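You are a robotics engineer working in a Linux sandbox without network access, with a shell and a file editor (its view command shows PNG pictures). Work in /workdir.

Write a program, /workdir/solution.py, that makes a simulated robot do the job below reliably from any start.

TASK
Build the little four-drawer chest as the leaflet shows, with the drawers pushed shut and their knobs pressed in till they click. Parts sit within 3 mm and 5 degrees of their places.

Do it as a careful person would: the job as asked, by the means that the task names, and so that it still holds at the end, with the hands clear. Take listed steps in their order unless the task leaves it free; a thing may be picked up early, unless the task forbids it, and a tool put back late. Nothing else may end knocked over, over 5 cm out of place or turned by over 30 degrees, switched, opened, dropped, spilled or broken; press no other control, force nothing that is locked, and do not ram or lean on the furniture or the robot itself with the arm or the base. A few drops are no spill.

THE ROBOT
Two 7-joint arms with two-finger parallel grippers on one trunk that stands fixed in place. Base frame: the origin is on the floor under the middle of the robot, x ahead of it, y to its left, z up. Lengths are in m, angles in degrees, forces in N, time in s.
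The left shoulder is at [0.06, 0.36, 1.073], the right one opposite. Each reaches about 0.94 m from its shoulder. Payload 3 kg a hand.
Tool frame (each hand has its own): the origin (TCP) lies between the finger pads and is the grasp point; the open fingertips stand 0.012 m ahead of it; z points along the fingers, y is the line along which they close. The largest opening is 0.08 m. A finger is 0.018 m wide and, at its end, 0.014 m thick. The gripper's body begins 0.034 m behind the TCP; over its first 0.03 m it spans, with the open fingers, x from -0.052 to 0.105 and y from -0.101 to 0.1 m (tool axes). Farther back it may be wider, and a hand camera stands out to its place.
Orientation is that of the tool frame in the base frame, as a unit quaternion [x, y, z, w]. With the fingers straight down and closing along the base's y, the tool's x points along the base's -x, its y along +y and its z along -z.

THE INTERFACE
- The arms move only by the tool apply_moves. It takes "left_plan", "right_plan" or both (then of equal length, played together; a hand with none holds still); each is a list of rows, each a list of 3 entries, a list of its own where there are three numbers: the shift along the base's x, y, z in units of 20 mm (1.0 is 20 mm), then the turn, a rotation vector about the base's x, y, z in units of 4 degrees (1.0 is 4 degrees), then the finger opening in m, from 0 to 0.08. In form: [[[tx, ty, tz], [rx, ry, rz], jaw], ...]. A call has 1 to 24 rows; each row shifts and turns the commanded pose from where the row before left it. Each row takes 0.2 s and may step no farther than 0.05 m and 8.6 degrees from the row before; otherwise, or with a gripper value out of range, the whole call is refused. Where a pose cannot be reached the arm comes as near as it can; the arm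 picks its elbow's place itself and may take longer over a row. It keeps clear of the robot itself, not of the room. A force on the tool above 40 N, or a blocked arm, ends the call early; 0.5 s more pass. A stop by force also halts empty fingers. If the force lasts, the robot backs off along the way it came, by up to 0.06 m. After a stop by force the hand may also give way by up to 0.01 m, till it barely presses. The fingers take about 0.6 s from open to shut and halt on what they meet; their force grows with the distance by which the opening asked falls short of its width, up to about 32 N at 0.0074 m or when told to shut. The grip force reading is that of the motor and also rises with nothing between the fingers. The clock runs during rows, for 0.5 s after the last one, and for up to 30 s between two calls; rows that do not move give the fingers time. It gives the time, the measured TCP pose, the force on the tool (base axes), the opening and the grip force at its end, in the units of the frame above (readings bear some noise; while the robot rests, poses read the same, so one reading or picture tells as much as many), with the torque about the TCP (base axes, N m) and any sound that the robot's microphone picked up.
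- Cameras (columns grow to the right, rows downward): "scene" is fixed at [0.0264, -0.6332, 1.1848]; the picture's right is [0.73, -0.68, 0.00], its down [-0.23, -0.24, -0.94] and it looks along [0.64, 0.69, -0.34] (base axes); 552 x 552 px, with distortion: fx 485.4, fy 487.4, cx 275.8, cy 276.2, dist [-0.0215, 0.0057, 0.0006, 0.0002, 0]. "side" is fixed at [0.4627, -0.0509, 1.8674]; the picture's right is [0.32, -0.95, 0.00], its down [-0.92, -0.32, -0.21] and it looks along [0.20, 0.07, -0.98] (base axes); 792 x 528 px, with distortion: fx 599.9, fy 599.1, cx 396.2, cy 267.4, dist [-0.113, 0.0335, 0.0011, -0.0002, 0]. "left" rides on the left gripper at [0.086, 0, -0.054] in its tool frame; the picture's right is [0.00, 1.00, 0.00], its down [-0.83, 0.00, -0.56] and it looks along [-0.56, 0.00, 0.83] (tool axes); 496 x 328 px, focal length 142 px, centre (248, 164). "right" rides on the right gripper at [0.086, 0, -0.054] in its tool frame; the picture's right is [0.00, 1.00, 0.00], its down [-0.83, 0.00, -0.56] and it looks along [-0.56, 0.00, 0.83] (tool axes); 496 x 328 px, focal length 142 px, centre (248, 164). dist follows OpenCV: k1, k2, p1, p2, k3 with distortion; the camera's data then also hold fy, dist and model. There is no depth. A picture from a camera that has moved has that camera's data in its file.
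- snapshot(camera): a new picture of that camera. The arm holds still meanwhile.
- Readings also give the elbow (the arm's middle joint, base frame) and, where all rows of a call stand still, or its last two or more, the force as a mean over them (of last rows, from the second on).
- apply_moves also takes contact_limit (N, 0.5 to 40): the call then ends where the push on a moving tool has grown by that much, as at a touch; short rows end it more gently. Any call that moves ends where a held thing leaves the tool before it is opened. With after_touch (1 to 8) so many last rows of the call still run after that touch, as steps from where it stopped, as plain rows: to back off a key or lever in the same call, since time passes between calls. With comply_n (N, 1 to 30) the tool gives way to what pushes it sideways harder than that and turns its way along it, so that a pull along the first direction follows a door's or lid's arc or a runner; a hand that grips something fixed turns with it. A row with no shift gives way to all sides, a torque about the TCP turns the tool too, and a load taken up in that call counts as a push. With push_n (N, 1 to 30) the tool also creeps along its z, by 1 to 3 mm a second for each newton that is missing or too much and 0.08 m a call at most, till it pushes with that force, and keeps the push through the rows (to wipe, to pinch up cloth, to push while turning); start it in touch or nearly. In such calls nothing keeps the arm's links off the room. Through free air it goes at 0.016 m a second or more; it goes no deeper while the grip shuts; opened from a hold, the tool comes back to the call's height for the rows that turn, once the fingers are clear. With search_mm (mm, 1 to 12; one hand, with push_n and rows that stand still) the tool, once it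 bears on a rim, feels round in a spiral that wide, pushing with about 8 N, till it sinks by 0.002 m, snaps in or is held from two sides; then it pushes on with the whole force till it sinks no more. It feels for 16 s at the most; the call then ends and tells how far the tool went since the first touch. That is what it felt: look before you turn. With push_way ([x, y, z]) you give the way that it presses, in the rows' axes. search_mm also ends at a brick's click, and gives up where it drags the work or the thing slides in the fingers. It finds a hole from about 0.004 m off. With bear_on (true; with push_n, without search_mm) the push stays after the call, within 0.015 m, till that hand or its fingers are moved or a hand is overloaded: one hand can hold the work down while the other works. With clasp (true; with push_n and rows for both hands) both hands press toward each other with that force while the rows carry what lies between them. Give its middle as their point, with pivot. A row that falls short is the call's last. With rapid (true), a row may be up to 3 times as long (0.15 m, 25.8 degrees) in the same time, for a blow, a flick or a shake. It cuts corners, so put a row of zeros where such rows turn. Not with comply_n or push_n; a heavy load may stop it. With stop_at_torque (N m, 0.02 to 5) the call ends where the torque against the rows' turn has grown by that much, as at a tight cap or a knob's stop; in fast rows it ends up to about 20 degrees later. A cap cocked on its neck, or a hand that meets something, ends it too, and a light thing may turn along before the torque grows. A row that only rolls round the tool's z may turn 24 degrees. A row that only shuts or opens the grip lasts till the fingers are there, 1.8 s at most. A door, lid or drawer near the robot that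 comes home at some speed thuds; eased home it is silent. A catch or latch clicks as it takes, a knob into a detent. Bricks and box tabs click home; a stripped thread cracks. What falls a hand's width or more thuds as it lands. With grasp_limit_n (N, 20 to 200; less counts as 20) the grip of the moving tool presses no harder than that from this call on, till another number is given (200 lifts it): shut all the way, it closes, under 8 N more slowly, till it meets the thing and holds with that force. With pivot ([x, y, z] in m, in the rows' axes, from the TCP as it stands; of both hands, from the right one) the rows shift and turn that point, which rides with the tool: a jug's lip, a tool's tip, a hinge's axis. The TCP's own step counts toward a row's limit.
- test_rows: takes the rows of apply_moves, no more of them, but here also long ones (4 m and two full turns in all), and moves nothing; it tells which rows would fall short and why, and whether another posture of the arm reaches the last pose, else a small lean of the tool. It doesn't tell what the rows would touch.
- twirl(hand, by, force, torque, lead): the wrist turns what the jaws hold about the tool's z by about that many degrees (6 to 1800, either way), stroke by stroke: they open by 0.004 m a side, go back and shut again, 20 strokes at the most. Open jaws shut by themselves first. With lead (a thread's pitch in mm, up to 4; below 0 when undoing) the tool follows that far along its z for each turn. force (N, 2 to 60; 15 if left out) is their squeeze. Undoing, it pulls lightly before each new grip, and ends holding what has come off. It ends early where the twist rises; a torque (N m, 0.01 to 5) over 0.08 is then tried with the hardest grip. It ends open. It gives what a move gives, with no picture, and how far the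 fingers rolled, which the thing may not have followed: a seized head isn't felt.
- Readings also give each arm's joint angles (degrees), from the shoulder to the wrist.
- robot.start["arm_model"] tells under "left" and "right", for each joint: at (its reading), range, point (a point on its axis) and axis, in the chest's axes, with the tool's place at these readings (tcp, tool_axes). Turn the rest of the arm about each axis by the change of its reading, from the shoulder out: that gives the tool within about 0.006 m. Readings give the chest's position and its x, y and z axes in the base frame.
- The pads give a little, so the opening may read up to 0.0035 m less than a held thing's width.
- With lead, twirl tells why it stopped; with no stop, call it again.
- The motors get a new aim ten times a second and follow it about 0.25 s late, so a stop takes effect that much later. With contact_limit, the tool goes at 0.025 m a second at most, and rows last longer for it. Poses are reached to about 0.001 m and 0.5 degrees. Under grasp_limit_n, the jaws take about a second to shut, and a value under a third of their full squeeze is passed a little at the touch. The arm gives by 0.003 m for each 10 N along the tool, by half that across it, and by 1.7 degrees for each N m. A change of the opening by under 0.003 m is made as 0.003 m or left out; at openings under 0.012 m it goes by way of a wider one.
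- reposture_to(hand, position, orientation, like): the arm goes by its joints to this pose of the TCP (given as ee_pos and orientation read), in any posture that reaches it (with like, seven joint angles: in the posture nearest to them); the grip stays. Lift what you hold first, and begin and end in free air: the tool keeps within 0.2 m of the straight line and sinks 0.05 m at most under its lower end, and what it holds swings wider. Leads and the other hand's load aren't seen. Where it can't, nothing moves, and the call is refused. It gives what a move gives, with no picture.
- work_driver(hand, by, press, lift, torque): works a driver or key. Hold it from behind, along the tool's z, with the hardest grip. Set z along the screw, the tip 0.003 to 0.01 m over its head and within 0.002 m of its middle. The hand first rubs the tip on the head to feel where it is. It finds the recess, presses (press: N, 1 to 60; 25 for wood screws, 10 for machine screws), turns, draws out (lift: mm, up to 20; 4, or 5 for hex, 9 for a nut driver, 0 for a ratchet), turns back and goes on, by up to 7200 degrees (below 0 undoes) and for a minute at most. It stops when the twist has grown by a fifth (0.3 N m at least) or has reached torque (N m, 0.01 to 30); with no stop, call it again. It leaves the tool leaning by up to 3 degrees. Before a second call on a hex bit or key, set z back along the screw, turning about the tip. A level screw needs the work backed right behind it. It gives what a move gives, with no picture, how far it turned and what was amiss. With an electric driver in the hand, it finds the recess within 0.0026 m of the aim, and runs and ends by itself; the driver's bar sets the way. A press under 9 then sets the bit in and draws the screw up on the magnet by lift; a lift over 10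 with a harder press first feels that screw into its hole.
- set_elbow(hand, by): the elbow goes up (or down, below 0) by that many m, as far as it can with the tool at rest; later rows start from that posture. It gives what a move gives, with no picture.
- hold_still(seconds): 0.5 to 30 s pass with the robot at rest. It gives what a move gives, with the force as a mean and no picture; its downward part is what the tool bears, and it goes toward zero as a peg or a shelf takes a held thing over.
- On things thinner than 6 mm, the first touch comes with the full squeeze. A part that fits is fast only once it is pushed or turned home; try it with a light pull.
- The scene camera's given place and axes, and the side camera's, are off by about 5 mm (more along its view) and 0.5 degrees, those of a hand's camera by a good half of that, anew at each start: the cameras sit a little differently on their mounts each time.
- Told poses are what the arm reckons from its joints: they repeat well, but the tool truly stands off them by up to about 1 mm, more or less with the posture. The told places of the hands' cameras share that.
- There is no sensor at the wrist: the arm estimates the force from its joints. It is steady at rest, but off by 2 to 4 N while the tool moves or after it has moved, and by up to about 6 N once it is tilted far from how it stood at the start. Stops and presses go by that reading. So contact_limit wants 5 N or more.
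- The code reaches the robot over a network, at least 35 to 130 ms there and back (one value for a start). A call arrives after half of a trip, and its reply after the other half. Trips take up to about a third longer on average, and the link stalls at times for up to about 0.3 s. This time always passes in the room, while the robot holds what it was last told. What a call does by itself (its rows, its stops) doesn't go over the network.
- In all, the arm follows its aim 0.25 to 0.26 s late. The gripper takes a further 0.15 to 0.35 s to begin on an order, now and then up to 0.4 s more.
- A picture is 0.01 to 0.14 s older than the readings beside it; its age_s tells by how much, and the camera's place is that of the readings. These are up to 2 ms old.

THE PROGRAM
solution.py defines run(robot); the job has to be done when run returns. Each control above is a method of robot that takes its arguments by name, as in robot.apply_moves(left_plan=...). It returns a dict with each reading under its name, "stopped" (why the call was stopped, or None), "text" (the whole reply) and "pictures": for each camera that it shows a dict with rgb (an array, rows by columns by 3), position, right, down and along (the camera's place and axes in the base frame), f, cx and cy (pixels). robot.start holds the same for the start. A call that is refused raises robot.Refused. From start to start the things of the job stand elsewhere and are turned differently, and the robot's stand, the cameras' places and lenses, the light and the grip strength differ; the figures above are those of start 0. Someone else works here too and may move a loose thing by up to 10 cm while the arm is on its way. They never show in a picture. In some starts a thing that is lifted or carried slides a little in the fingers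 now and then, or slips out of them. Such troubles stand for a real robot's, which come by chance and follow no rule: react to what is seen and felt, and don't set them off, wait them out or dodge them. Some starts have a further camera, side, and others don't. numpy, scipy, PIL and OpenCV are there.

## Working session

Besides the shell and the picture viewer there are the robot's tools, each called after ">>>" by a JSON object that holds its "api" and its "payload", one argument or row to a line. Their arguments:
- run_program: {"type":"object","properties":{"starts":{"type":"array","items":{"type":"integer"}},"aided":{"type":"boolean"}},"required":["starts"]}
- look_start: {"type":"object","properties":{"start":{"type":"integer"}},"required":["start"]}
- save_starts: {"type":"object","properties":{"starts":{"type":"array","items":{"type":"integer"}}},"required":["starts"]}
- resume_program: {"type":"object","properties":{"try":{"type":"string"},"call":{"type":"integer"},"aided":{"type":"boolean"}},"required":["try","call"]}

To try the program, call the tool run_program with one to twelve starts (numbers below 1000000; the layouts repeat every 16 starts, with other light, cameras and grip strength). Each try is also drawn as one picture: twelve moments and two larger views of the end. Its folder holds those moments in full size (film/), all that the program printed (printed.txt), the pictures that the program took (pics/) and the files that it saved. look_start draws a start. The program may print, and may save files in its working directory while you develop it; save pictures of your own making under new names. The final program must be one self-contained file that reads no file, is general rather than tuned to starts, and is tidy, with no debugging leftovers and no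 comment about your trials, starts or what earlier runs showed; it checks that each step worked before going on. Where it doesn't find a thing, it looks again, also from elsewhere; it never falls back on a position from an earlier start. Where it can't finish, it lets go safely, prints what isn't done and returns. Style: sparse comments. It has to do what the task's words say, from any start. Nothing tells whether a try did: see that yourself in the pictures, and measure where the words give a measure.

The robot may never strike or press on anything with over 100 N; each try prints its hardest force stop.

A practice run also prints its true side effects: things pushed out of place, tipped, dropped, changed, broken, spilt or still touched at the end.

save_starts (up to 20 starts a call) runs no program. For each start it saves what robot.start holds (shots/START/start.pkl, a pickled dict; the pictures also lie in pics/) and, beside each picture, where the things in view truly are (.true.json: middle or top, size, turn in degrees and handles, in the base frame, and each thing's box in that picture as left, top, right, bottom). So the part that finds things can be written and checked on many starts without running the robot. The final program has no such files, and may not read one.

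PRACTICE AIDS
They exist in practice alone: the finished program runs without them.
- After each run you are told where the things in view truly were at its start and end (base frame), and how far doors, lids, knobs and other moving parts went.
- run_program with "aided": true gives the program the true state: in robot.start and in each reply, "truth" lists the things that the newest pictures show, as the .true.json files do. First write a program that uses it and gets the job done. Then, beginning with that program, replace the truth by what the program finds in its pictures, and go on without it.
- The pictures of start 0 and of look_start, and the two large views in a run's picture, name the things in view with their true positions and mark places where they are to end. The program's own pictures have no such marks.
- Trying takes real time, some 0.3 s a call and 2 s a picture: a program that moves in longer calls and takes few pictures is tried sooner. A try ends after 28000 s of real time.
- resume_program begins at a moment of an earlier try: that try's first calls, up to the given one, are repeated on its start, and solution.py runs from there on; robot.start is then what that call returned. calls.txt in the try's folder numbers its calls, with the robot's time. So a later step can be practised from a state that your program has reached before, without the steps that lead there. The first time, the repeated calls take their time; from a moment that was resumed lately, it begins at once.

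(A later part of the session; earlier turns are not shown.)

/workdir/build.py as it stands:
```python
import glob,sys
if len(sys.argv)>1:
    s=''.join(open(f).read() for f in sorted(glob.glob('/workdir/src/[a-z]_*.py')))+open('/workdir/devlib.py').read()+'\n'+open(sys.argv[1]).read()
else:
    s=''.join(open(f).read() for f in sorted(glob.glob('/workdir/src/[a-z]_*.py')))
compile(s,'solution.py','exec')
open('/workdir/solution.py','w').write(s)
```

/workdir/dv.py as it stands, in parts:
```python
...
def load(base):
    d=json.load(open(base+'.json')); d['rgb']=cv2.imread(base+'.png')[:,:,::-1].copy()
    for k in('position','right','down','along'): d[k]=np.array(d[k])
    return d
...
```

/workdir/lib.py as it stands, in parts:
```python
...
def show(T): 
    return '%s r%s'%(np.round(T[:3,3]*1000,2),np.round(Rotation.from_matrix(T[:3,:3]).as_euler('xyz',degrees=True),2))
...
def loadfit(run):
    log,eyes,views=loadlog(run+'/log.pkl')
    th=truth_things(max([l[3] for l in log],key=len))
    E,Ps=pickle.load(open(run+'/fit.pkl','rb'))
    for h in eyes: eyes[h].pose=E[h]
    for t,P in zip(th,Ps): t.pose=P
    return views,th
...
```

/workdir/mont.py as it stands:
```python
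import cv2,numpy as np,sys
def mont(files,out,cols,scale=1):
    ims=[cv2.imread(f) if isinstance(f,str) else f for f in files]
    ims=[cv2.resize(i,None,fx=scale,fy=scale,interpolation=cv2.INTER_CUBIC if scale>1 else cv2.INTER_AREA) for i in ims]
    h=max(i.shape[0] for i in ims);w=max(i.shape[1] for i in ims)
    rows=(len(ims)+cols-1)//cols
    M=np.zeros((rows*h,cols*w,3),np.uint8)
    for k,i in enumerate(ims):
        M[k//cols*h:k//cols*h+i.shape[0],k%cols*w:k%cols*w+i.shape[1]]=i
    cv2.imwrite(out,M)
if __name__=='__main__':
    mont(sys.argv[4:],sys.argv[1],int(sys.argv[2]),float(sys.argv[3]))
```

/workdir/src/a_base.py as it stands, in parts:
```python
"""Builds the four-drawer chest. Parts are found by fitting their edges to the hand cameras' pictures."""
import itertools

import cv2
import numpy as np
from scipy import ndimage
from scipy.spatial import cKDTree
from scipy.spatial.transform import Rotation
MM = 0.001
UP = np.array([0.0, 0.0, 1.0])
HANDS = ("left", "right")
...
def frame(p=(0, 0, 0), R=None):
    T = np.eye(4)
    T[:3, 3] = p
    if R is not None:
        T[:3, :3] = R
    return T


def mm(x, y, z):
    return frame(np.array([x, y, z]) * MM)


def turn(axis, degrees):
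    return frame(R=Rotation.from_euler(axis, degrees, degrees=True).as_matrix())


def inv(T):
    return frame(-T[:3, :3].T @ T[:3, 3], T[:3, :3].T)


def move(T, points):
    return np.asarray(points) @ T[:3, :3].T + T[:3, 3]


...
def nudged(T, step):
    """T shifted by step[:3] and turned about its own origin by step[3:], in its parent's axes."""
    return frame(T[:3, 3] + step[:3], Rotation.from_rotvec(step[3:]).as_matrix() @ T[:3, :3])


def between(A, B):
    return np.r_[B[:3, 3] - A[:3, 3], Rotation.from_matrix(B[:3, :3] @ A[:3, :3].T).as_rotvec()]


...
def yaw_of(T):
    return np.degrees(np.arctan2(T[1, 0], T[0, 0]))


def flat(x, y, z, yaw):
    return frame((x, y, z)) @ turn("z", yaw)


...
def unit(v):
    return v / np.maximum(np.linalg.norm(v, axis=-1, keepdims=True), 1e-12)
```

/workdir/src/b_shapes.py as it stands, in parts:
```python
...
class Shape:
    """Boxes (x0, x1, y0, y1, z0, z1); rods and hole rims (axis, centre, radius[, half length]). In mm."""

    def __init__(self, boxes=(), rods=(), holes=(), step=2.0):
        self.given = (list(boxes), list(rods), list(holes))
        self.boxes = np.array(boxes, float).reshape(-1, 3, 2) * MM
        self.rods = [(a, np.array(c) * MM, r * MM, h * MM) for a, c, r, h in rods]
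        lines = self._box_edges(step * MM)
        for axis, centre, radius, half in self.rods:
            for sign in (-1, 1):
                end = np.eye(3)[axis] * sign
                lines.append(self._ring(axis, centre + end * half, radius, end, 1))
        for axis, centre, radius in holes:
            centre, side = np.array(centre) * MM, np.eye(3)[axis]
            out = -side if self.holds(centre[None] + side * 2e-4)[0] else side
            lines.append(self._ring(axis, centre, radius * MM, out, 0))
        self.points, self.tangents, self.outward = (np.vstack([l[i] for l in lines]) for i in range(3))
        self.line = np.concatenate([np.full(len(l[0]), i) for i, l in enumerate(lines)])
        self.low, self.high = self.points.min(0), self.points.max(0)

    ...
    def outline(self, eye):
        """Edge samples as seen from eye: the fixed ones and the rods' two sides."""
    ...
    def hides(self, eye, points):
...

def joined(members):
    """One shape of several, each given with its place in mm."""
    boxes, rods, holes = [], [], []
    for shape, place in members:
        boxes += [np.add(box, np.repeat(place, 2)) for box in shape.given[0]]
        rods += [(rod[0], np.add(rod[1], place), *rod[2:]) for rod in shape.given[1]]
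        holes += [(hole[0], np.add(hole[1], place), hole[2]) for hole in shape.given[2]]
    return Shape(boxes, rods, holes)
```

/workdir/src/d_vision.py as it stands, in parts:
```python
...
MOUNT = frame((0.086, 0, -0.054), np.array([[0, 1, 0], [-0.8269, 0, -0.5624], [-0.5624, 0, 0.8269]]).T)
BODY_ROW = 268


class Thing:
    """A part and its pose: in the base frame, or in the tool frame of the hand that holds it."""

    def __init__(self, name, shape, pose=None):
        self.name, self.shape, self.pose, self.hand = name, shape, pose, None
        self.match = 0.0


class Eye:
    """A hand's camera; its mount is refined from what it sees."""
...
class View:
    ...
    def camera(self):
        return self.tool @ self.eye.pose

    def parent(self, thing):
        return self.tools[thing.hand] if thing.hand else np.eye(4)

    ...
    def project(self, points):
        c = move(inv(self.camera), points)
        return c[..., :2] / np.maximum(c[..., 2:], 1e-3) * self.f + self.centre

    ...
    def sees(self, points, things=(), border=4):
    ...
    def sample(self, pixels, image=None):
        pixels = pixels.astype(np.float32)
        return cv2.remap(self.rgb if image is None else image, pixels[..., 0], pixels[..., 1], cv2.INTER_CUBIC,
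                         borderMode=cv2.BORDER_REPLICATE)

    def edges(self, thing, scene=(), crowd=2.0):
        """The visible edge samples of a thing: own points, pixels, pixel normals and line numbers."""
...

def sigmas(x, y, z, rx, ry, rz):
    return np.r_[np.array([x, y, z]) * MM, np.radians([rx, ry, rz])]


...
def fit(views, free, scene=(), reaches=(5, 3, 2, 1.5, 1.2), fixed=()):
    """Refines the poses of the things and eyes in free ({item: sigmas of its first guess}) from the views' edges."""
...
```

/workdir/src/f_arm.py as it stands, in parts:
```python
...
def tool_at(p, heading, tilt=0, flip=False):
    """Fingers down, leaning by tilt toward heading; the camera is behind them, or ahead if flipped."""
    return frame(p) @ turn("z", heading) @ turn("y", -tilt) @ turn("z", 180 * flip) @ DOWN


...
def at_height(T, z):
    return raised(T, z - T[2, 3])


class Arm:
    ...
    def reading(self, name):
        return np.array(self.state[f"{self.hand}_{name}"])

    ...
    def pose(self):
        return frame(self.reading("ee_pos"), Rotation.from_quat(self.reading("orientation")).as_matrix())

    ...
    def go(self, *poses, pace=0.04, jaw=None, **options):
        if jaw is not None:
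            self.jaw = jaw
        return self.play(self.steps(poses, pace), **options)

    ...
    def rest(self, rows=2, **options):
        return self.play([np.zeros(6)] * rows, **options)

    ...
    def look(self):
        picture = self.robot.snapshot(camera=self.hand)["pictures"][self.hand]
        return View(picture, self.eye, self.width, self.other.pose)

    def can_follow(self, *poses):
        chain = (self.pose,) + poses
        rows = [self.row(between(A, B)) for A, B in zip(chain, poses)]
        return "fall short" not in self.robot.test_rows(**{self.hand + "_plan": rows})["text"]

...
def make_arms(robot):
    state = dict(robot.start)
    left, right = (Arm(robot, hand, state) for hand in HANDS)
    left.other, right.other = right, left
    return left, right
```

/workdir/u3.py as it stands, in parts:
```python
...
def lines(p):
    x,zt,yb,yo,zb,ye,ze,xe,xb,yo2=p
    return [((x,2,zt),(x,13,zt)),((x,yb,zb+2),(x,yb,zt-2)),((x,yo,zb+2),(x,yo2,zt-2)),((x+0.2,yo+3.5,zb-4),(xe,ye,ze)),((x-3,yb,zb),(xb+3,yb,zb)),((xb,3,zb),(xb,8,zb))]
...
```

View /workdir/v/a.png

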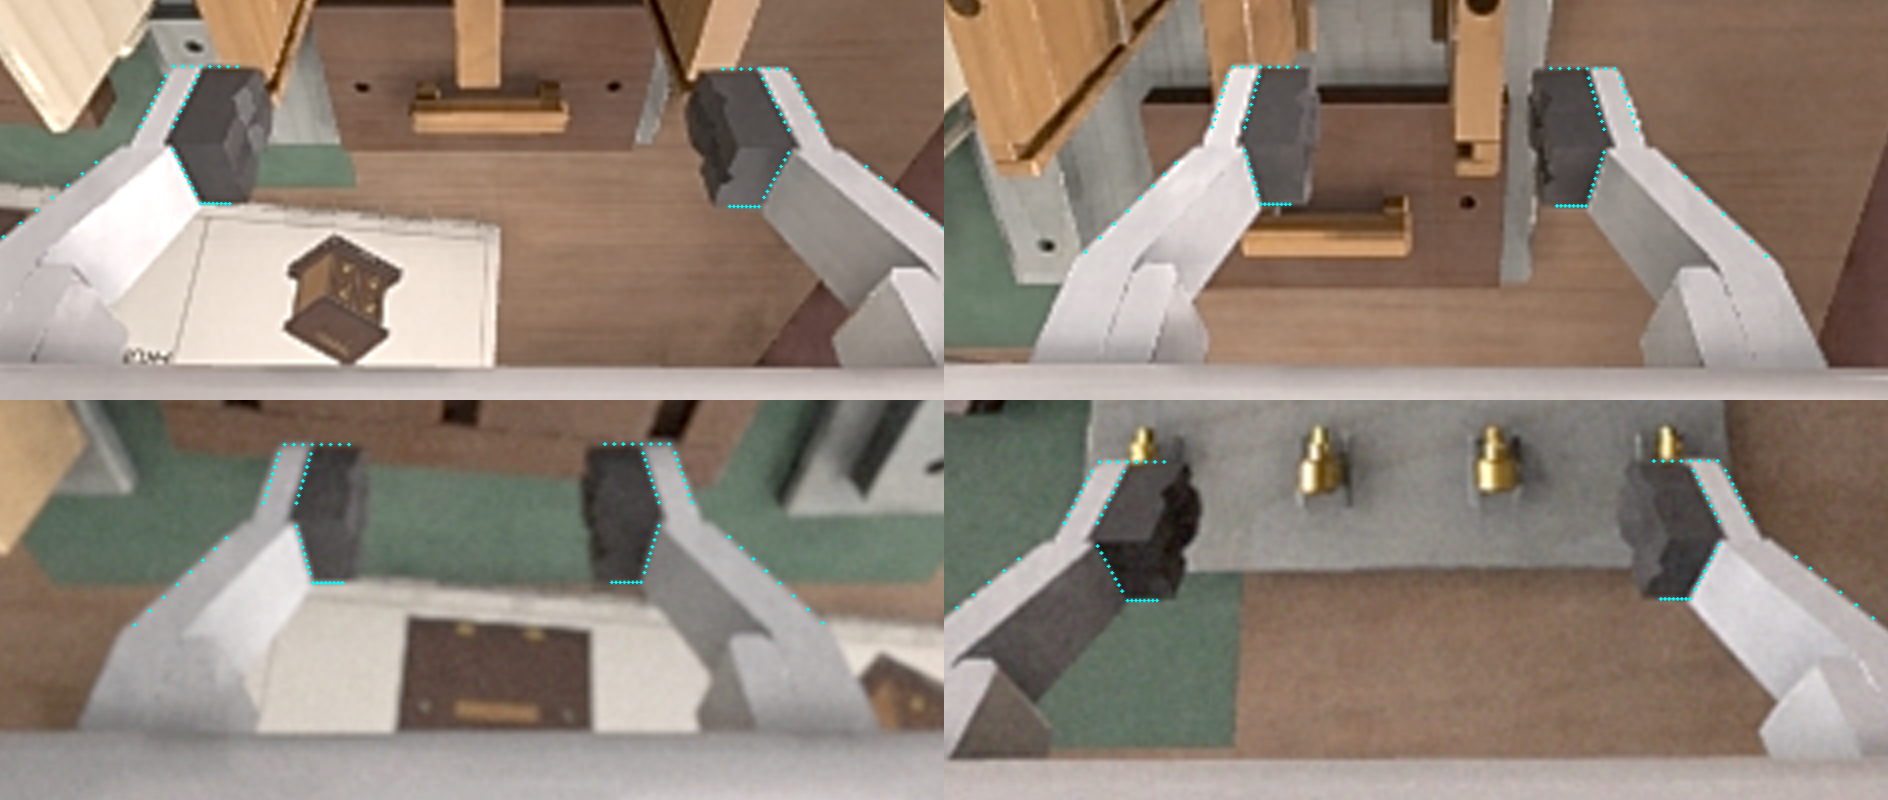

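```bash
cd /workdir && python3 - <<'E'
import re
p='src/a_base.py'; s=open(p).read()
s=s.replace('import itertools\n','import copy\nimport functools\nimport itertools\n').replace('from scipy import ndimage\n','from scipy import fft, ndimage\n')
open(p,'w').write(s)
p='src/b_shapes.py'; s=open(p).read()
s=s.replace('''    """Boxes (x0, x1, y0, y1, z0, z1); rods and hole rims (axis, centre, radius[, half length]). In mm."""

    def __init__(self, boxes=(), rods=(), holes=(), step=2.0):''','''    """Boxes (x0, x1, y0, y1, z0, z1), rods and hole rims (axis, centre, radius[, half length]), bare lines. In mm."""

    def __init__(self, boxes=(), rods=(), holes=(), wires=(), step=2.0):''')
s=s.replace('''        self.points, self.tangents,''','''        for a, b in np.array(wires) * MM:
            lines.append((np.linspace(a, b, 8), np.tile(unit(b - a), (8, 1)), np.zeros((8, 3))))
        self.points, self.tangents,''')
s=s.replace('''


def joined''','''

def joined''')
open(p,'w').write(s)
p='src/d_vision.py'; s=open(p).read()
s=s.replace('''    def parent(self, thing):''','''    @functools.cached_property
    def edge_map(self):
        return cv2.GaussianBlur(edge_map(self.rgb), (0, 0), 0.7)

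    def parent(self, thing):''')
s=s.replace('''def sigmas(''','''def edge_map(image):
    """Edges as vectors: their length is the strength, up to 1, their angle twice that of the gradient."""
    soft = cv2.GaussianBlur(image, (0, 0), 0.6)
    gx, gy = (cv2.Sobel(soft, -1, dx, 1 - dx, scale=1 / 8) for dx in (1, 0))
    size = np.sqrt((gx * gx + gy * gy).sum(2)) + 1e-6
    scale = size * (size + 4 + soft.mean(2) / 25)
    return np.dstack([(gx * gx - gy * gy).sum(2), 2 * (gx * gy).sum(2)]) / scale[..., None]


def doubled(normals):
    return np.c_[normals[:, 0] ** 2 - normals[:, 1] ** 2, 2 * normals[:, 0] * normals[:, 1]]


def sigmas(''',1)
s=s.rstrip('\n')+'''


def guesses(views, thing, spread, scene=(), count=3, tries=3000):
    """The few distinct poses within spread of the thing's own whose edges fall best on those of the views."""
    steps = np.random.default_rng(0).uniform(-1, 1, (tries, 6)) * spread
    steps[0] = 0
    turns, score = Rotation.from_rotvec(steps[:, 3:]).as_matrix() @ thing.pose[:3, :3], np.zeros(tries)
    for view in views:
        points, _, normals, _ = view.edges(thing, scene, crowd=0)
        if len(points):
            some = slice(None, None, len(points) // 150 + 1)
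            placed = points[some] @ turns.transpose(0, 2, 1) + (thing.pose[:3, 3] + steps[:, :3])[:, None]
            found = view.sample(view.project(move(view.parent(thing), placed)), view.edge_map)
            score += (found * doubled(normals[some])).sum((1, 2)) * some.step
    size, best = np.linalg.norm(thing.shape.high - thing.shape.low) / 2, []
    while len(best) < count and score.max() > -np.inf:
        best.append(steps[score.argmax()])
        score[np.linalg.norm((steps - best[-1]) * [1, 1, 1, size, size, size], axis=1) < 3 * MM] = -np.inf
    return [nudged(thing.pose, step) for step in best]


def best_fit(views, thing, poses, spread, scene=(), reaches=(3, 2, 1.2)):
    """Fits the thing from each of the poses and keeps the outcome that matches best."""
    outcomes = []
    for thing.pose in poses:
        fit(views, {thing: spread}, scene, reaches)
        outcomes.append((thing.match, thing.count, thing.pose))
    thing.match, thing.count, thing.pose = max(outcomes, key=lambda o: o[0] * o[1] / (o[1] + 10))
    return thing.match


def locate(views, thing, spread, scene=(), count=3):
    return best_fit(views, thing, guesses(views, thing, spread, scene, count), spread / 2, scene)


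def calibrate_on_fingers(view):
    """Sets the camera's place on its hand from where the fingertips show in the picture."""
    wires = [np.add(line, (0, view.jaw / 2 / MM, 0)) * (1, side, 1) for line in FINGER_LINES for side in (-1, 1)]
    fingers, bare = Thing("fingers", Shape(wires=wires), np.eye(4), view.eye.hand), copy.copy(view)
    bare.fingers = view.fingers[:0]
    starts = guesses([bare], fingers, sigmas(9, 9, 9, 0, 0, 0), tries=8000)
    if best_fit([bare], fingers, starts, sigmas(3, 3, 3, 0, 0, 0)) > 0.4:
        view.eye.pose = inv(fingers.pose) @ view.eye.pose
    return fingers.match
'''
s=s.replace('''BODY_ROW = 268
''','''BODY_ROW = 268
FINGER_LINES = [((10.6, 2, 7.9), (10.6, 13, 7.9)), ((10.6, 8, -3.7), (10.6, 8, 5.9)),
                ((10.6, 13.1, -3.7), (10.6, 13.4, 5.9)), ((10.8, 16.6, -9.7), (11.7, 23.5, -22.2)),
                ((7.6, 8, -5.7), (-5.4, 8, -5.7)), ((-8.4, 3, -5.7), (-8.4, 8, -5.7))]
''')
s=s.replace('''    def __init__(self, name, shape, pose=None):
        self.name, self.shape, self.pose, self.hand = name, shape, pose, None
        self.match = 0.0''','''    def __init__(self, name, shape, pose=None, hand=None):
        self.name, self.shape, self.pose, self.hand = name, shape, pose, hand
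        self.match, self.count = 0.0, 0''')
open(p,'w').write(s)
E
cat > u4.py <<'E'
from lib import *
import os,time
for r in ('runs/007_start4','runs/007_start14'):
    views,th=loadfit(r)
    for i in (0,1,3,4,5,14,15,16):
        v=views[i]; ref=v.eye; v.eye=Eye(ref.hand); t=time.time(); m=calibrate_on_fingers(v)
        print(i,ref.hand,round(v.jaw,3),round(m,2),np.round(between(ref.pose,v.eye.pose)*1000,1),round(time.time()-t,2))
for s in sorted(map(int,os.listdir('shots'))):
    st=pickle.load(open(f'shots/{s}/start.pkl','rb')); o=[]
    for h in HANDS:
        v=View(st['pictures'][h],Eye(h),0.08); m=calibrate_on_fingers(v); o+=[round(m,2),np.round(between(MOUNT,v.eye.pose)[:3]*1000,1)]
    print(s,*o)
E
python3 u4.py
```

```text
0 left 0.08 0.89 [-0.2 -0.3  0.1 -4.7  0.4  1.4] 0.13
1 right 0.08 0.91 [ 0.3  0.4  0.2  2.5 -1.8  0.7] 0.07
3 left 0.08 0.95 [-0.1 -0.3  0.1 -4.7  0.4  1.4] 0.07
4 left 0.04 0.95 [-0.9 -0.1  0.7 -4.7  0.4  1.4] 0.07
5 left 0.0 0.88 [ 0.7 -0.3 -0.2 -4.7  0.4  1.4] 0.07
14 right 0.08 0.98 [ 0.3  0.4  0.2  2.5 -1.8  0.7] 0.07
15 right 0.04 0.97 [-0.5  0.4  0.5  2.5 -1.8  0.7] 0.07
16 right 0.0 0.83 [ 1.7  0.4 -0.8  2.5 -1.8  0.7] 0.07
0 left 0.08 0.94 [ 0.5 -0.2 -0.   0.7 -4.4 -1.8] 0.07
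1 right 0.08 0.99 [ 0.   0.6 -0.4  4.8  3.   3.4] 0.07
3 left 0.08 0.98 [ 0.5 -0.2  0.1  0.7 -4.4 -1.8] 0.07
4 left 0.04 0.91 [-0.4 -0.2  0.6  0.7 -4.4 -1.8] 0.07
5 left 0.0 0.82 [ 1.5 -0.1 -0.6  0.7 -4.4 -1.8] 0.07
14 right 0.08 0.99 [ 0.1  0.7 -0.4  4.8  3.   3.4] 0.07
15 right 0.04 0.97 [-0.6  0.6 -0.1  4.8  3.   3.4] 0.07
16 right 0.0 0.8 [ 1.1  0.6 -1.   4.8  3.   3.4] 0.07
0 0.99 [ 0.6  0.2 -2.4] 0.98 [ 1.8 -0.1 -0.3]
1 0.94 [-0.4  4.1 -0.3] 0.94 [ 2.7  1.1 -3.1]
2 0.9 [-4.4 -0.5  2.9] 0.97 [-0.3  4.4 -1.8]
3 0.98 [-4.3 -0.7  5.4] 0.9 [ 0.9 -1.6  1.1]
4 0.91 [ 4.3 -1.4 -2.5] 0.97 [ 0.6 -0.7 -4.3]
5 0.93 [0.9 1.7 1. ] 0.85 [ 1.8 -0.6  4.9]
6 0.99 [ 1.6  1.6 -3.2] 0.97 [-2.3  2.1  2.5]
7 0.92 [-0.3 -0.8  2.5] 0.95 [-5.1 -0.1  1.6]
8 0.99 [-4.7  1.1  1.8] 0.93 [0.1 1.6 0.6]
9 1.0 [-2.7 -1.2 -2.3] 0.99 [-5.6 -2.2  5.9]
10 0.86 [ 3.8 -0.8  0.8] 0.84 [-0.4 -0.4 -5. ]
11 0.95 [-0.4 -1.  -2.9] 0.97 [ 0.7  2.5 -1.3]
12 0.97 [ 3.2  0.5 -0.7] 0.85 [ 0.3 -3.5  4.3]
13 0.95 [ 3.3 -2.   1.8] 0.97 [-2.4 -1.7  1.5]
14 0.98 [-1.5  1.8 -0.3] 0.99 [ 2.9  1.2 -2.6]
15 0.99 [-0.9 -1.4 -1.8] 0.92 [0.4 0.5 0.4]
16 0.94 [-0.4  0.2  4.2] 0.85 [-0.4  0.1  1.9]
17 0.91 [ 4.1  0.5 -0.6] 0.99 [-0.5  5.9  2.6]
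18 0.93 [-1.4 -2.2  2.1] 0.94 [ 1.9 -0.5  0.3]
19 0.91 [ 0.4 -0.5  0.6] 0.86 [ 5.  -1.7 -3.8]
20 0.95 [ 6.7  3.4 -4.5] 0.91 [-0.6  2.6  1.5]
21 0.96 [-0.1  1.8  5.6] 0.96 [ 2.  -0.6 -2.8]
33 0.75 [ 6.8  4.  -3.4] 0.98 [-0.9 -2.9  1.8]
49 0.94 [0.  0.4 0.7] 0.77 [ 4.7 -2.  -2.9]
100 0.89 [-2.8  2.4  3.2] 0.97 [ 2.3 -1.8 -3.1]
1001 0.71 [ 0.1  1.7 -0. ] 0.88 [0.3 0.7 3.1]
2002 0.91 [-2.2 -0.6  3.5] 0.93 [-3.1  1.3  4.8]
3003 1.0 [-0.1  1.5 -0.2] 0.89 [ 4.4  2.5 -2.4]
4004 0.81 [ 4.1 -1.1 -4.1] 0.91 [ 0.  -0.1 -1.6]
5005 0.94 [-2.4 -1.9  1.4] 0.97 [ 4.3  0.9 -4.7]
6006 0.9 [-3.5  1.9  6.9] 0.86 [-0.6  1.6 -0.7]
7007 0.93 [ 2.4 -3.4  1.5] 0.92 [ 0.8  2.5 -4.4]
```

```bash
cd /workdir && cat > src/d_visionb.py <<'E'


# ---------------------------------------------------------------- searching the bench

class Chart:
    """Views laid onto level planes over a stretch (x0, x1, y0, y1) of a frame."""

    def __init__(self, views, origin, stretch, cell=2 * MM, scene=()):
        self.views, self.origin, self.cell, self.scene = views, origin, cell, scene
        self.corner = np.array([stretch[0], stretch[2]])
        self.size = (int((stretch[1] - stretch[0]) / cell) // 4 * 4, int((stretch[3] - stretch[2]) / cell) // 4 * 4)
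        self.layers = {}

    def points(self, cells, z):
        cells = np.reshape(cells, (-1, 2))
        return move(self.origin, np.c_[self.corner + cells * self.cell, np.full(len(cells), z)])

    def laid(self, view, z, image=None):
        """The view's picture on the plane, and per cell a weight that grows with its sharpness."""
        c = move(inv(view.camera), self.points([(0, 1), (1, 0), (0, 0)], z))
        lens = np.array([[view.f, 0, view.centre[0]], [0, view.f, view.centre[1]], [0, 0, 1]])
        picture = cv2.warpPerspective(view.rgb if image is None else image, lens @ (c - [c[2], c[2], 0 * c[2]]).T,
                                      self.size[::-1], flags=cv2.INTER_LINEAR | cv2.WARP_INVERSE_MAP)
        coarse = np.mgrid[1.5:self.size[0]:4, 1.5:self.size[1]:4].transpose(1, 2, 0)
        points = self.points(coarse, z)
        ray = view.camera[:3, 3] - points
        weight = view.sees(points, self.scene, 8) * (np.maximum(ray[:, 2], 0) / (ray ** 2).sum(1)) ** 3
        return picture, cv2.resize(weight.reshape(coarse.shape[:2]).astype(np.float32), self.size[::-1])

    def blend(self, z, feature, floor=10.0):
        total = count = 0
        for view in self.views:
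            picture, weight = self.laid(view, z)
            total, count = total + feature(picture) * weight[..., None], count + weight[..., None]
        return total / (count + floor)

    def spectrum(self, z):
        level = int(round(z / (2 * MM)))
        if level not in self.layers:
            edges = cv2.GaussianBlur(self.blend(level * 2 * MM, edge_map), (0, 0), 0.7)
            self.layers[level] = fft.fft2(-edges[..., 0] + 1j * edges[..., 1], self.padded)
        return self.layers[level]

    @property
    def padded(self):
        return tuple(fft.next_fast_len(n + 60) for n in self.size)

    def scan(self, shape, rest, yaws, count):
        """The best places (score, pose) for a shape that lies as rest tells, by its upper edges."""
        eye = move(inv(rest), UP * 10)
        points, tangents, outward, _ = shape.outline(eye)
        keep = ~shape.hides(eye, points + 2e-4 * outward) & (np.abs(tangents @ rest[2, :3]) < 0.5)
        keep &= outward @ rest[2, :3] > -0.1
        points, normals = move(rest, points[keep]), tangents[keep] @ rest[:2, :3].T
        bins = np.round((points[:, 2] - points[:, 2].max()) / (7 * MM))
        groups = [bins == b for b in np.unique(bins) if (bins == b).mean() > 0.12]
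        spots, angles = points[:, 0] + 1j * points[:, 1], -(normals[:, 0] + 1j * normals[:, 1]) ** 2
        best, best_yaw = np.full(self.size, -1.0), np.zeros(self.size)
        for yaw in yaws:
            spin, product = np.exp(1j * np.radians(yaw)), 0
            for group in groups:
                cells, stamp = spots[group] * spin / self.cell, np.zeros(self.padded, np.complex64)
                np.add.at(stamp, (np.round(cells.real).astype(int), np.round(cells.imag).astype(int)),
                          angles[group] * spin ** 2)
                product = product + self.spectrum(np.median(points[group, 2])) * fft.fft2(stamp).conj()
            score = fft.ifft2(product).real[:self.size[0], :self.size[1]] / sum(g.sum() for g in groups)
            best_yaw[score > best] = yaw
            best = np.maximum(best, score)
        return [(best[i, j], frame(self.points((i, j), 0)[0], self.origin[:3, :3]) @ turn("z", best_yaw[i, j]) @ rest)
                for i, j in peaks(best, 9, count)]


def peaks(score, width, count):
    cells = np.argwhere((score == ndimage.maximum_filter(score, width)) & (score > 0))
    return cells[np.argsort(-score[tuple(cells.T)])[:count]]


def greenness(rgb):
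    r, g, b = np.log(cv2.GaussianBlur(rgb, (0, 0), 0.8) + 5).transpose(2, 0, 1)
    signs = [(2 * g - r - b - 0.1) / 0.12, (g - r + 0.04) / 0.06, (g - b) / 0.04, (g - 3.6) / 0.3]
    return np.clip(np.min(signs, 0), 0, 1)[..., None]


def find_mat(views, z):
    """The frame at the middle of the mat's front edge, x pointing into the bench; None if no mat shows."""
    chart = Chart(views, np.eye(4), (-0.1, 1.3, -1.1, 1.1), 5 * MM)
    green = ndimage.binary_opening(chart.blend(z, greenness, 0.3)[..., 0] > 0.5)
    labels, _ = ndimage.label(ndimage.binary_dilation(green, iterations=5))
    sizes = np.bincount(labels[green], minlength=1)
    if sizes.max() * chart.cell ** 2 < 0.01:
        return None
    points = chart.points(np.argwhere(green & (labels == sizes.argmax())), z)
    centre, _, angle = cv2.minAreaRect(points[:, :2].astype(np.float32))
    bearing = np.degrees(np.arctan2(centre[1], centre[0]))
    mat = flat(*centre, z, bearing + (angle - bearing + 45) % 90 - 45)
    return mat @ frame((np.percentile(move(inv(mat), points)[:, 0], 0.5), 0, 0))


def bench_height(views, mat):
    """The level at which the views agree best on the mat's outline."""
    chart = Chart(views, mat, (-0.2, 0.5, -0.4, 0.4), 4 * MM)
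    outlines = [greenness(view.rgb)[..., 0] for view in views]
    levels, scores = np.arange(-0.15, 0.15, 4 * MM), []
    for z in levels:
        laid = [chart.laid(view, z, outline) for view, outline in zip(views, outlines)]
        maps = np.array([(g - cv2.GaussianBlur(g, (0, 0), 2)) * (w > 1) for g, w in laid])
        scores.append((maps.sum(0) ** 2).sum() / ((maps ** 2).sum() + 1e-6))
    return mat[2, 3] + levels[np.argmax(scores)]
E
cat > u5.py <<'E'
from lib import *
import os,time
for s in sorted(map(int,os.listdir('shots'))):
    st=pickle.load(open(f'shots/{s}/start.pkl','rb')); vs=[]; t=time.time()
    for h in HANDS:
        v=View(st['pictures'][h],Eye(h),0.08); m=calibrate_on_fingers(v); vs.append(v)
    mat=find_mat(vs,0.78); z=bench_height(vs,mat); mat=find_mat(vs,z)
    print(s,np.round(mat[:3,3],3),round(yaw_of(mat),1),round(time.time()-t,1))
E
python3 u5.py
```

```text
0 [0.545 0.05  0.742] 0.0 0.4
1 [ 0.489 -0.276  0.746] -45.0 0.4
2 [0.545 0.05  0.742] 0.0 0.4
3 [0.595 0.05  0.742] 0.0 0.4
4 [0.545 0.002 0.742] 0.0 0.4
5 [0.517 0.036 0.746] 15.5 0.4
6 [0.547 0.053 0.726] -0.7 0.4
7 [0.595 0.047 0.746] 0.0 0.4
8 [0.595 0.05  0.742] 0.0 0.4
9 [0.595 0.052 0.742] -0.0 0.4
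10 [0.54  0.1   0.746] -0.0 0.4
11 [0.591 0.045 0.742] 1.4 0.4
12 [ 0.545 -0.05   0.746] 0.0 0.4
13 [0.592 0.05  0.746] -0.8 0.4
14 [0.545 0.    0.742] 0.0 0.4
15 [ 0.569 -0.047  0.738] 12.8 0.4
16 [0.545 0.052 0.746] 0.0 0.4
17 [ 0.49  -0.283  0.738] -44.4 0.4
18 [0.54  0.05  0.746] 0.0 0.4
19 [0.595 0.052 0.738] 0.0 0.4
20 [0.545 0.    0.746] 0.0 0.4
21 [0.516 0.036 0.738] 16.3 0.4
33 [ 0.53  -0.255  0.63 ] -45.0 0.4
49 [ 0.491 -0.279  0.742] -45.0 0.4
100 [0.542 0.    0.746] -0.8 0.4
1001 [0.593 0.053 0.742] -0.8 0.4
2002 [0.545 0.052 0.742] 0.0 0.3
3003 [0.59  0.05  0.746] -0.0 0.4
4004 [0.545 0.002 0.746] 0.0 0.4
5005 [0.595 0.052 0.742] -0.0 0.4
6006 [0.545 0.05  0.746] 0.0 0.4
7007 [ 0.576 -0.045  0.73 ] 12.4 0.4
```

```bash
cd /workdir && python3 - <<'E'
p='src/d_visionb.py'; s=open(p).read()
a=s.index("    centre, _, angle = cv2.minAreaRect"); b=s.index("def bench_height")
s=s[:a]+'''    bearing, options = np.degrees(np.arctan2(*points.mean(0)[1::-1])), []
    for yaw in bearing + np.arange(-40, 40.1, 0.5):
        x, y, _ = move(turn("z", -yaw), points).T
        front = np.percentile(x, 0.3)
        middle = np.percentile(y, [1, 99]).mean()
        options.append((np.exp((front - np.maximum(x, front)) / 0.02).sum(), turn("z", yaw) @ frame((front, middle, z))))
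    return max(options, key=lambda o: o[0])[1]


'''+s[b:]
open(p,'w').write(s)
E
python3 u5.py | awk '{printf "%s | ", $0} NR%3==0{print ""}'
cat >> devlib.py <<'E'
_LOG=[]
_View=View.__init__
def _logged(self,picture,eye,jaw,other_tool=None):
    _View(self,picture,eye,jaw,other_tool)
    d={k:(np.asarray(v,np.uint8) if k=='rgb' else v) for k,v in picture.items()}
    with open('views.pkl','ab') as f: pickle.dump((eye.hand,d,jaw,other_tool,eye.pose),f)
View.__init__=_logged
E
cat >> lib.py <<'E'
def loadviews(run):
    out=[];eyes={h:Eye(h) for h in HANDS}
    with open(run+'/views.pkl','rb') as f:
        while 1:
            try: h,d,jaw,o,E=pickle.load(f)
            except EOFError: break
            out.append(View(d,eyes[h],jaw,o)); out[-1].then=E
    return out,eyes
E
cat > e8.py <<'E'
SURVEY=[(0.14,0.27,0.21,0,0),(0.17,0.20,0.21,-70,0),(0.17,0.30,0.21,70,0),(0.22,0.25,0.21,0,20),
 (0.13,0.03,0.21,0,0),(0.2,0.0,0.19,-50,15),(0.2,-0.02,0.19,50,15),
 (0.17,-0.2,0.17,0,0),(0.2,-0.19,0.17,70,0),(0.23,-0.3,0.17,0,15),(0.2,-0.34,0.17,-70,0)]
def run(robot):
    L,R=arms=make_arms(robot)
    views=[View(robot.start['pictures'][a.hand],a.eye,a.width,a.other.pose) for a in arms]
    for v in views: calibrate_on_fingers(v)
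    mat=find_mat(views,0.78)
    home=lambda a: tool_at((0.42,0.46*np.sign(a.chain.shoulder[1]),1.08),0)
    def visit(T):
        for a in sorted(arms,key=lambda a:np.linalg.norm(a.chain.shoulder-T[:3,3])):
            if np.linalg.norm(a.other.pose[:2,3]-T[:2,3])<0.42: a.other.go(home(a.other))
            if a.can_follow(T):
                a.go(T,pace=0.048); a.rest(1); views.append(a.look()); print(a.hand,a.reading('joint angles'),file=open('trace.txt','a')); return
        print('cannot',show(T))
    for x,y in((0.0,-0.1),(0.13,0.1)): visit(at_height(mat@tool_at((x,y,0),0),1.03))
    z=bench_height(views,mat); mat=find_mat(views,z); print(show(mat))
    for x,y,z,h,t in SURVEY: visit(mat@tool_at((x,y,z),h,t))
    pickle.dump((robot.start['truth'],robot.snapshot(camera='scene')['truth']),open('truth.pkl','wb'))
E
python3 build.py e8.py
```

```text
0 [0.545 0.051 0.742] -0.2 0.5 | 1 [ 0.483 -0.282  0.746] -44.7 0.5 | 2 [0.56  0.057 0.69 ] 0.1 0.5 | 
3 [0.594 0.049 0.742] 0.2 0.5 | 4 [ 0.544 -0.002  0.742] -0.2 0.5 | 5 [0.545 0.097 0.746] 0.0 0.5 | 
6 [0.545 0.05  0.73 ] 0.1 0.5 | 7 [0.592 0.045 0.746] 0.8 0.5 | 8 [0.593 0.053 0.742] -1.1 0.5 | 
9 [0.595 0.053 0.742] -0.0 0.5 | 10 [0.542 0.086 0.746] 1.1 0.5 | 11 [0.595 0.05  0.738] 0.1 0.5 | 
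12 [ 0.545 -0.053  0.746] 0.1 0.5 | 13 [0.592 0.05  0.746] -0.8 0.4 | 14 [ 0.545 -0.003  0.742] 0.1 0.4 | 
15 [ 0.595 -0.     0.742] 0.1 0.5 | 16 [0.545 0.051 0.746] -0.2 0.4 | 17 [ 0.487 -0.288  0.738] -44.9 0.5 | 
18 [0.54  0.05  0.746] 0.2 0.4 | 19 [0.595 0.055 0.738] -0.1 0.5 | 20 [0.545 0.001 0.746] -0.2 0.5 | 
21 [0.545 0.1   0.738] 0.2 0.5 | 33 [ 0.517 -0.267  0.63 ] -44.8 0.5 | 49 [ 0.481 -0.287  0.746] -43.7 0.4 | 
100 [ 0.542 -0.012  0.746] -0.9 0.4 | 1001 [0.593 0.05  0.742] 0.1 0.4 | 2002 [0.545 0.048 0.742] -0.1 0.4 | 
3003 [0.59  0.05  0.746] 0.0 0.5 | 4004 [ 0.545 -0.002  0.746] -0.2 0.4 | 5005 [0.595 0.051 0.742] -0.0 0.4 | 
6006 [0.544 0.047 0.746] 0.3 0.4 | 7007 [0.6   0.005 0.73 ] 0.1 0.5 | 
```

>>> {"api": "run_program", "payload": {
  "starts": [1,6,5,15],
  "aided": true
}}

```text
start 1: the program ran to its end; ended at 50 s after 54 calls; force stops 0; side effects: none; picture: runs/020_start1/film.png
truly, at the start (base frame, m): chest plinth middle [0.624, -0.445, 0.751], turned 118.0 degrees; left side panel middle [0.82, -0.095, 0.801], turned -140.0 degrees; right side panel middle [0.725, -0.175, 0.801], turned -140.0 degrees; middle panel middle [0.77, -0.133, 0.801], turned -140.0 degrees; back panel middle [0.673, -0.234, 0.797], turned -50.0 degrees; dowel middle [0.725, -0.261, 0.764], turned -18.0 degrees; dowel middle [0.468, -0.349, 0.755], turned 77.0 degrees; chest top middle [0.88, -0.256, 0.768], turned -140.0 degrees; small drawer middle [0.538, -0.567, 0.771], turned -135.0 degrees; small drawer middle [0.487, -0.619, 0.771], turned -135.0 degrees; small drawer middle [0.435, -0.67, 0.771], turned -135.0 degrees; small drawer middle [0.384, -0.722, 0.771], turned -135.0 degrees; drawer knob middle [0.45, -0.478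, 0.758], turned -135.0 degrees; drawer knob middle [0.398, -0.529, 0.758], turned -135.0 degrees; drawer knob middle [0.347, -0.581, 0.758], turned -135.0 degrees; drawer knob middle [0.295, -0.633, 0.758], turned -135.0 degrees
truly, at the end (base frame, m): chest plinth middle [0.624, -0.445, 0.751], turned 118.0 degrees; left side panel middle [0.82, -0.095, 0.801], turned -140.0 degrees; right side panel middle [0.725, -0.175, 0.801], turned -140.0 degrees; middle panel middle [0.77, -0.133, 0.801], turned -140.0 degrees; back panel middle [0.673, -0.234, 0.797], turned -50.0 degrees; dowel middle [0.725, -0.261, 0.764], turned -18.0 degrees; dowel middle [0.468, -0.349, 0.755], turned 77.0 degrees; chest top middle [0.88, -0.256, 0.768], turned -140.0 degrees; small drawer middle [0.538, -0.567, 0.771], turned -135.0 degrees; small drawer middle [0.487, -0.619, 0.771], turned -135.0 degrees; small drawer middle [0.435, -0.67, 0.771], turned -135.0 degrees; small drawer middle [0.384, -0.722, 0.771], turned -135.0 degrees; drawer knob middle [0.45, -0.478, 0.758], turned -135.0 degrees; drawer knob middle [0.398, -0.529, 0.758], turned -135.0 degrees; drawer knob middle [0.347, -0.581, 0.758], turned -135.0 degrees; drawer knob middle [0.295, -0.633, 0.758], turned -135.0 degrees
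[ 489.2 -280.3  742. ] r[  0.    0.  -44.9]

start 6: the program ran to its end; ended at 57 s after 56 calls; force stops 0; side effects: none; picture: runs/020_start6/film.png
truly, at the start (base frame, m): chest plinth middle [0.777, 0.035, 0.751], turned -88.0 degrees; left side panel middle [0.638, 0.412, 0.801], turned -90.0 degrees; right side panel middle [0.638, 0.288, 0.801], turned -90.0 degrees; middle panel middle [0.635, 0.35, 0.801], turned -90.0 degrees; back panel middle [0.65, 0.21, 0.797], turned 0.0 degrees; dowel middle [0.822, 0.157, 0.755], turned 92.0 degrees; dowel middle [0.741, 0.236, 0.764], turned -79.0 degrees; chest top middle [0.824, 0.368, 0.768], turned -4.0 degrees; small drawer middle [0.777, -0.12, 0.771], turned -88.0 degrees; small drawer middle [0.779, -0.193, 0.771], turned -88.0 degrees; small drawer middle [0.781, -0.266, 0.771], turned -88.0 degrees; small drawer middle [0.783, -0.339, 0.771], turned -88.0 degrees; drawer knob middle [0.651, -0.123, 0.758], turned -88.0 degrees; drawer knob middle [0.653, -0.196, 0.758], turned -88.0 degrees; drawer knob middle [0.655, -0.269, 0.758], turned -88.0 degrees; drawer knob middle [0.657, -0.342, 0.758], turned -88.0 degrees
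truly, at the end (base frame, m): chest plinth middle [0.777, 0.035, 0.751], turned -88.0 degrees; left side panel middle [0.638, 0.412, 0.801], turned -90.0 degrees; right side panel middle [0.638, 0.288, 0.801], turned -90.0 degrees; middle panel middle [0.635, 0.35, 0.801], turned -90.0 degrees; back panel middle [0.65, 0.21, 0.797], turned 0.0 degrees; dowel middle [0.822, 0.157, 0.755], turned 92.0 degrees; dowel middle [0.741, 0.236, 0.764], turned -79.0 degrees; chest top middle [0.824, 0.368, 0.768], turned -4.0 degrees; small drawer middle [0.777, -0.12, 0.771], turned -88.0 degrees; small drawer middle [0.779, -0.193, 0.771], turned -88.0 degrees; small drawer middle [0.781, -0.266, 0.771], turned -88.0 degrees; small drawer middle [0.783, -0.339, 0.771], turned -88.0 degrees; drawer knob middle [0.651, -0.123, 0.758], turned -88.0 degrees; drawer knob middle [0.653, -0.196, 0.758], turned -88.0 degrees; drawer knob middle [0.655, -0.269, 0.758], turned -88.0 degrees; drawer knob middle [0.657, -0.342, 0.758], turned -88.0 degrees
[545.  45. 746.] r[ 0.  0. -0.]

start 5: the program ran to its end; ended at 63 s after 56 calls; force stops 0; side effects: none; picture: runs/020_start5/film.png
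truly, at the start (base frame, m): chest plinth middle [0.808, 0.084, 0.751], turned 84.0 degrees; left side panel middle [0.627, 0.455, 0.801], turned -92.0 degrees; right side panel middle [0.623, 0.331, 0.801], turned -92.0 degrees; middle panel middle [0.622, 0.393, 0.801], turned -92.0 degrees; back panel middle [0.632, 0.252, 0.797], turned -2.0 degrees; dowel middle [0.626, 0.1, 0.755], turned -5.0 degrees; dowel middle [0.638, 0.125, 0.755], turned -8.0 degrees; chest top middle [0.824, 0.4, 0.768], turned 60.0 degrees; small drawer middle [0.782, -0.071, 0.771], turned -90.0 degrees; small drawer middle [0.782, -0.144, 0.771], turned -90.0 degrees; small drawer middle [0.782, -0.217, 0.771], turned -90.0 degrees; small drawer middle [0.782, -0.29, 0.771], turned -90.0 degrees; drawer knob middle [0.656, -0.07, 0.758], turned -90.0 degrees; drawer knob middle [0.656, -0.143, 0.758], turned -90.0 degrees; drawer knob middle [0.656, -0.216, 0.758], turned -90.0 degrees; drawer knob middle [0.656, -0.289, 0.758], turned -90.0 degrees
truly, at the end (base frame, m): chest plinth middle [0.808, 0.084, 0.751], turned 84.0 degrees; left side panel middle [0.627, 0.455, 0.801], turned -92.0 degrees; right side panel middle [0.623, 0.331, 0.801], turned -92.0 degrees; middle panel middle [0.622, 0.393, 0.801], turned -92.0 degrees; back panel middle [0.632, 0.252, 0.797], turned -2.0 degrees; dowel middle [0.626, 0.1, 0.755], turned -5.0 degrees; dowel middle [0.638, 0.125, 0.755], turned -8.0 degrees; chest top middle [0.824, 0.4, 0.768], turned 60.0 degrees; small drawer middle [0.782, -0.071, 0.771], turned -90.0 degrees; small drawer middle [0.782, -0.144, 0.771], turned -90.0 degrees; small drawer middle [0.782, -0.217, 0.771], turned -90.0 degrees; small drawer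 middle [0.782, -0.29, 0.771], turned -90.0 degrees; drawer knob middle [0.656, -0.07, 0.758], turned -90.0 degrees; drawer knob middle [0.656, -0.143, 0.758], turned -90.0 degrees; drawer knob middle [0.656, -0.216, 0.758], turned -90.0 degrees; drawer knob middle [0.656, -0.289, 0.758], turned -90.0 degrees
[544.7 100.8 746. ] r[ 0.   0.  -0.2]

start 15: the program ran to its end; ended at 58 s after 56 calls; force stops 0; side effects: none; picture: runs/020_start15/film.png
truly, at the start (base frame, m): chest plinth middle [0.837, -0.005, 0.751], turned -89.0 degrees; left side panel middle [0.674, 0.374, 0.801], turned -91.0 degrees; right side panel middle [0.672, 0.25, 0.801], turned -91.0 degrees; middle panel middle [0.67, 0.312, 0.801], turned -91.0 degrees; back panel middle [0.682, 0.172, 0.797], turned -1.0 degrees; dowel middle [0.685, -0.006, 0.755], turned -61.0 degrees; dowel middle [0.683, 0.049, 0.755], turned 57.0 degrees; chest top middle [0.835, 0.314, 0.768], turned -91.0 degrees; small drawer middle [0.805, -0.172, 0.771], turned -83.0 degrees; small drawer middle [0.814, -0.244, 0.771], turned -83.0 degrees; small drawer middle [0.823, -0.317, 0.771], turned -83.0 degrees; small drawer middle [0.832, -0.389, 0.771], turned -83.0 degrees; drawer knob middle [0.681, -0.187, 0.758], turned -83.0 degrees; drawer knob middle [0.69, -0.259, 0.758], turned -83.0 degrees; drawer knob middle [0.698, -0.331, 0.758], turned -83.0 degrees; drawer knob middle [0.707, -0.404, 0.758], turned -83.0 degrees
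truly, at the end (base frame, m): chest plinth middle [0.837, -0.005, 0.751], turned -89.0 degrees; left side panel middle [0.674, 0.374, 0.801], turned -91.0 degrees; right side panel middle [0.672, 0.25, 0.801], turned -91.0 degrees; middle panel middle [0.67, 0.312, 0.801], turned -91.0 degrees; back panel middle [0.682, 0.172, 0.797], turned -1.0 degrees; dowel middle [0.685, -0.006, 0.755], turned -61.0 degrees; dowel middle [0.683, 0.049, 0.755], turned 57.0 degrees; chest top middle [0.835, 0.314, 0.768], turned -91.0 degrees; small drawer middle [0.805, -0.172, 0.771], turned -83.0 degrees; small drawer middle [0.814, -0.244, 0.771], turned -83.0 degrees; small drawer middle [0.823, -0.317, 0.771], turned -83.0 degrees; small drawer middle [0.832, -0.389, 0.771], turned -83.0 degrees; drawer knob middle [0.681, -0.187, 0.758], turned -83.0 degrees; drawer knob middle [0.69, -0.259, 0.758], turned -83.0 degrees; drawer knob middle [0.698, -0.331, 0.758], turned -83.0 degrees; drawer knob middle [0.707, -0.404, 0.758], turned -83.0 degrees
[594.4  -0.8 742. ] r[0.  0.  0.2]
```

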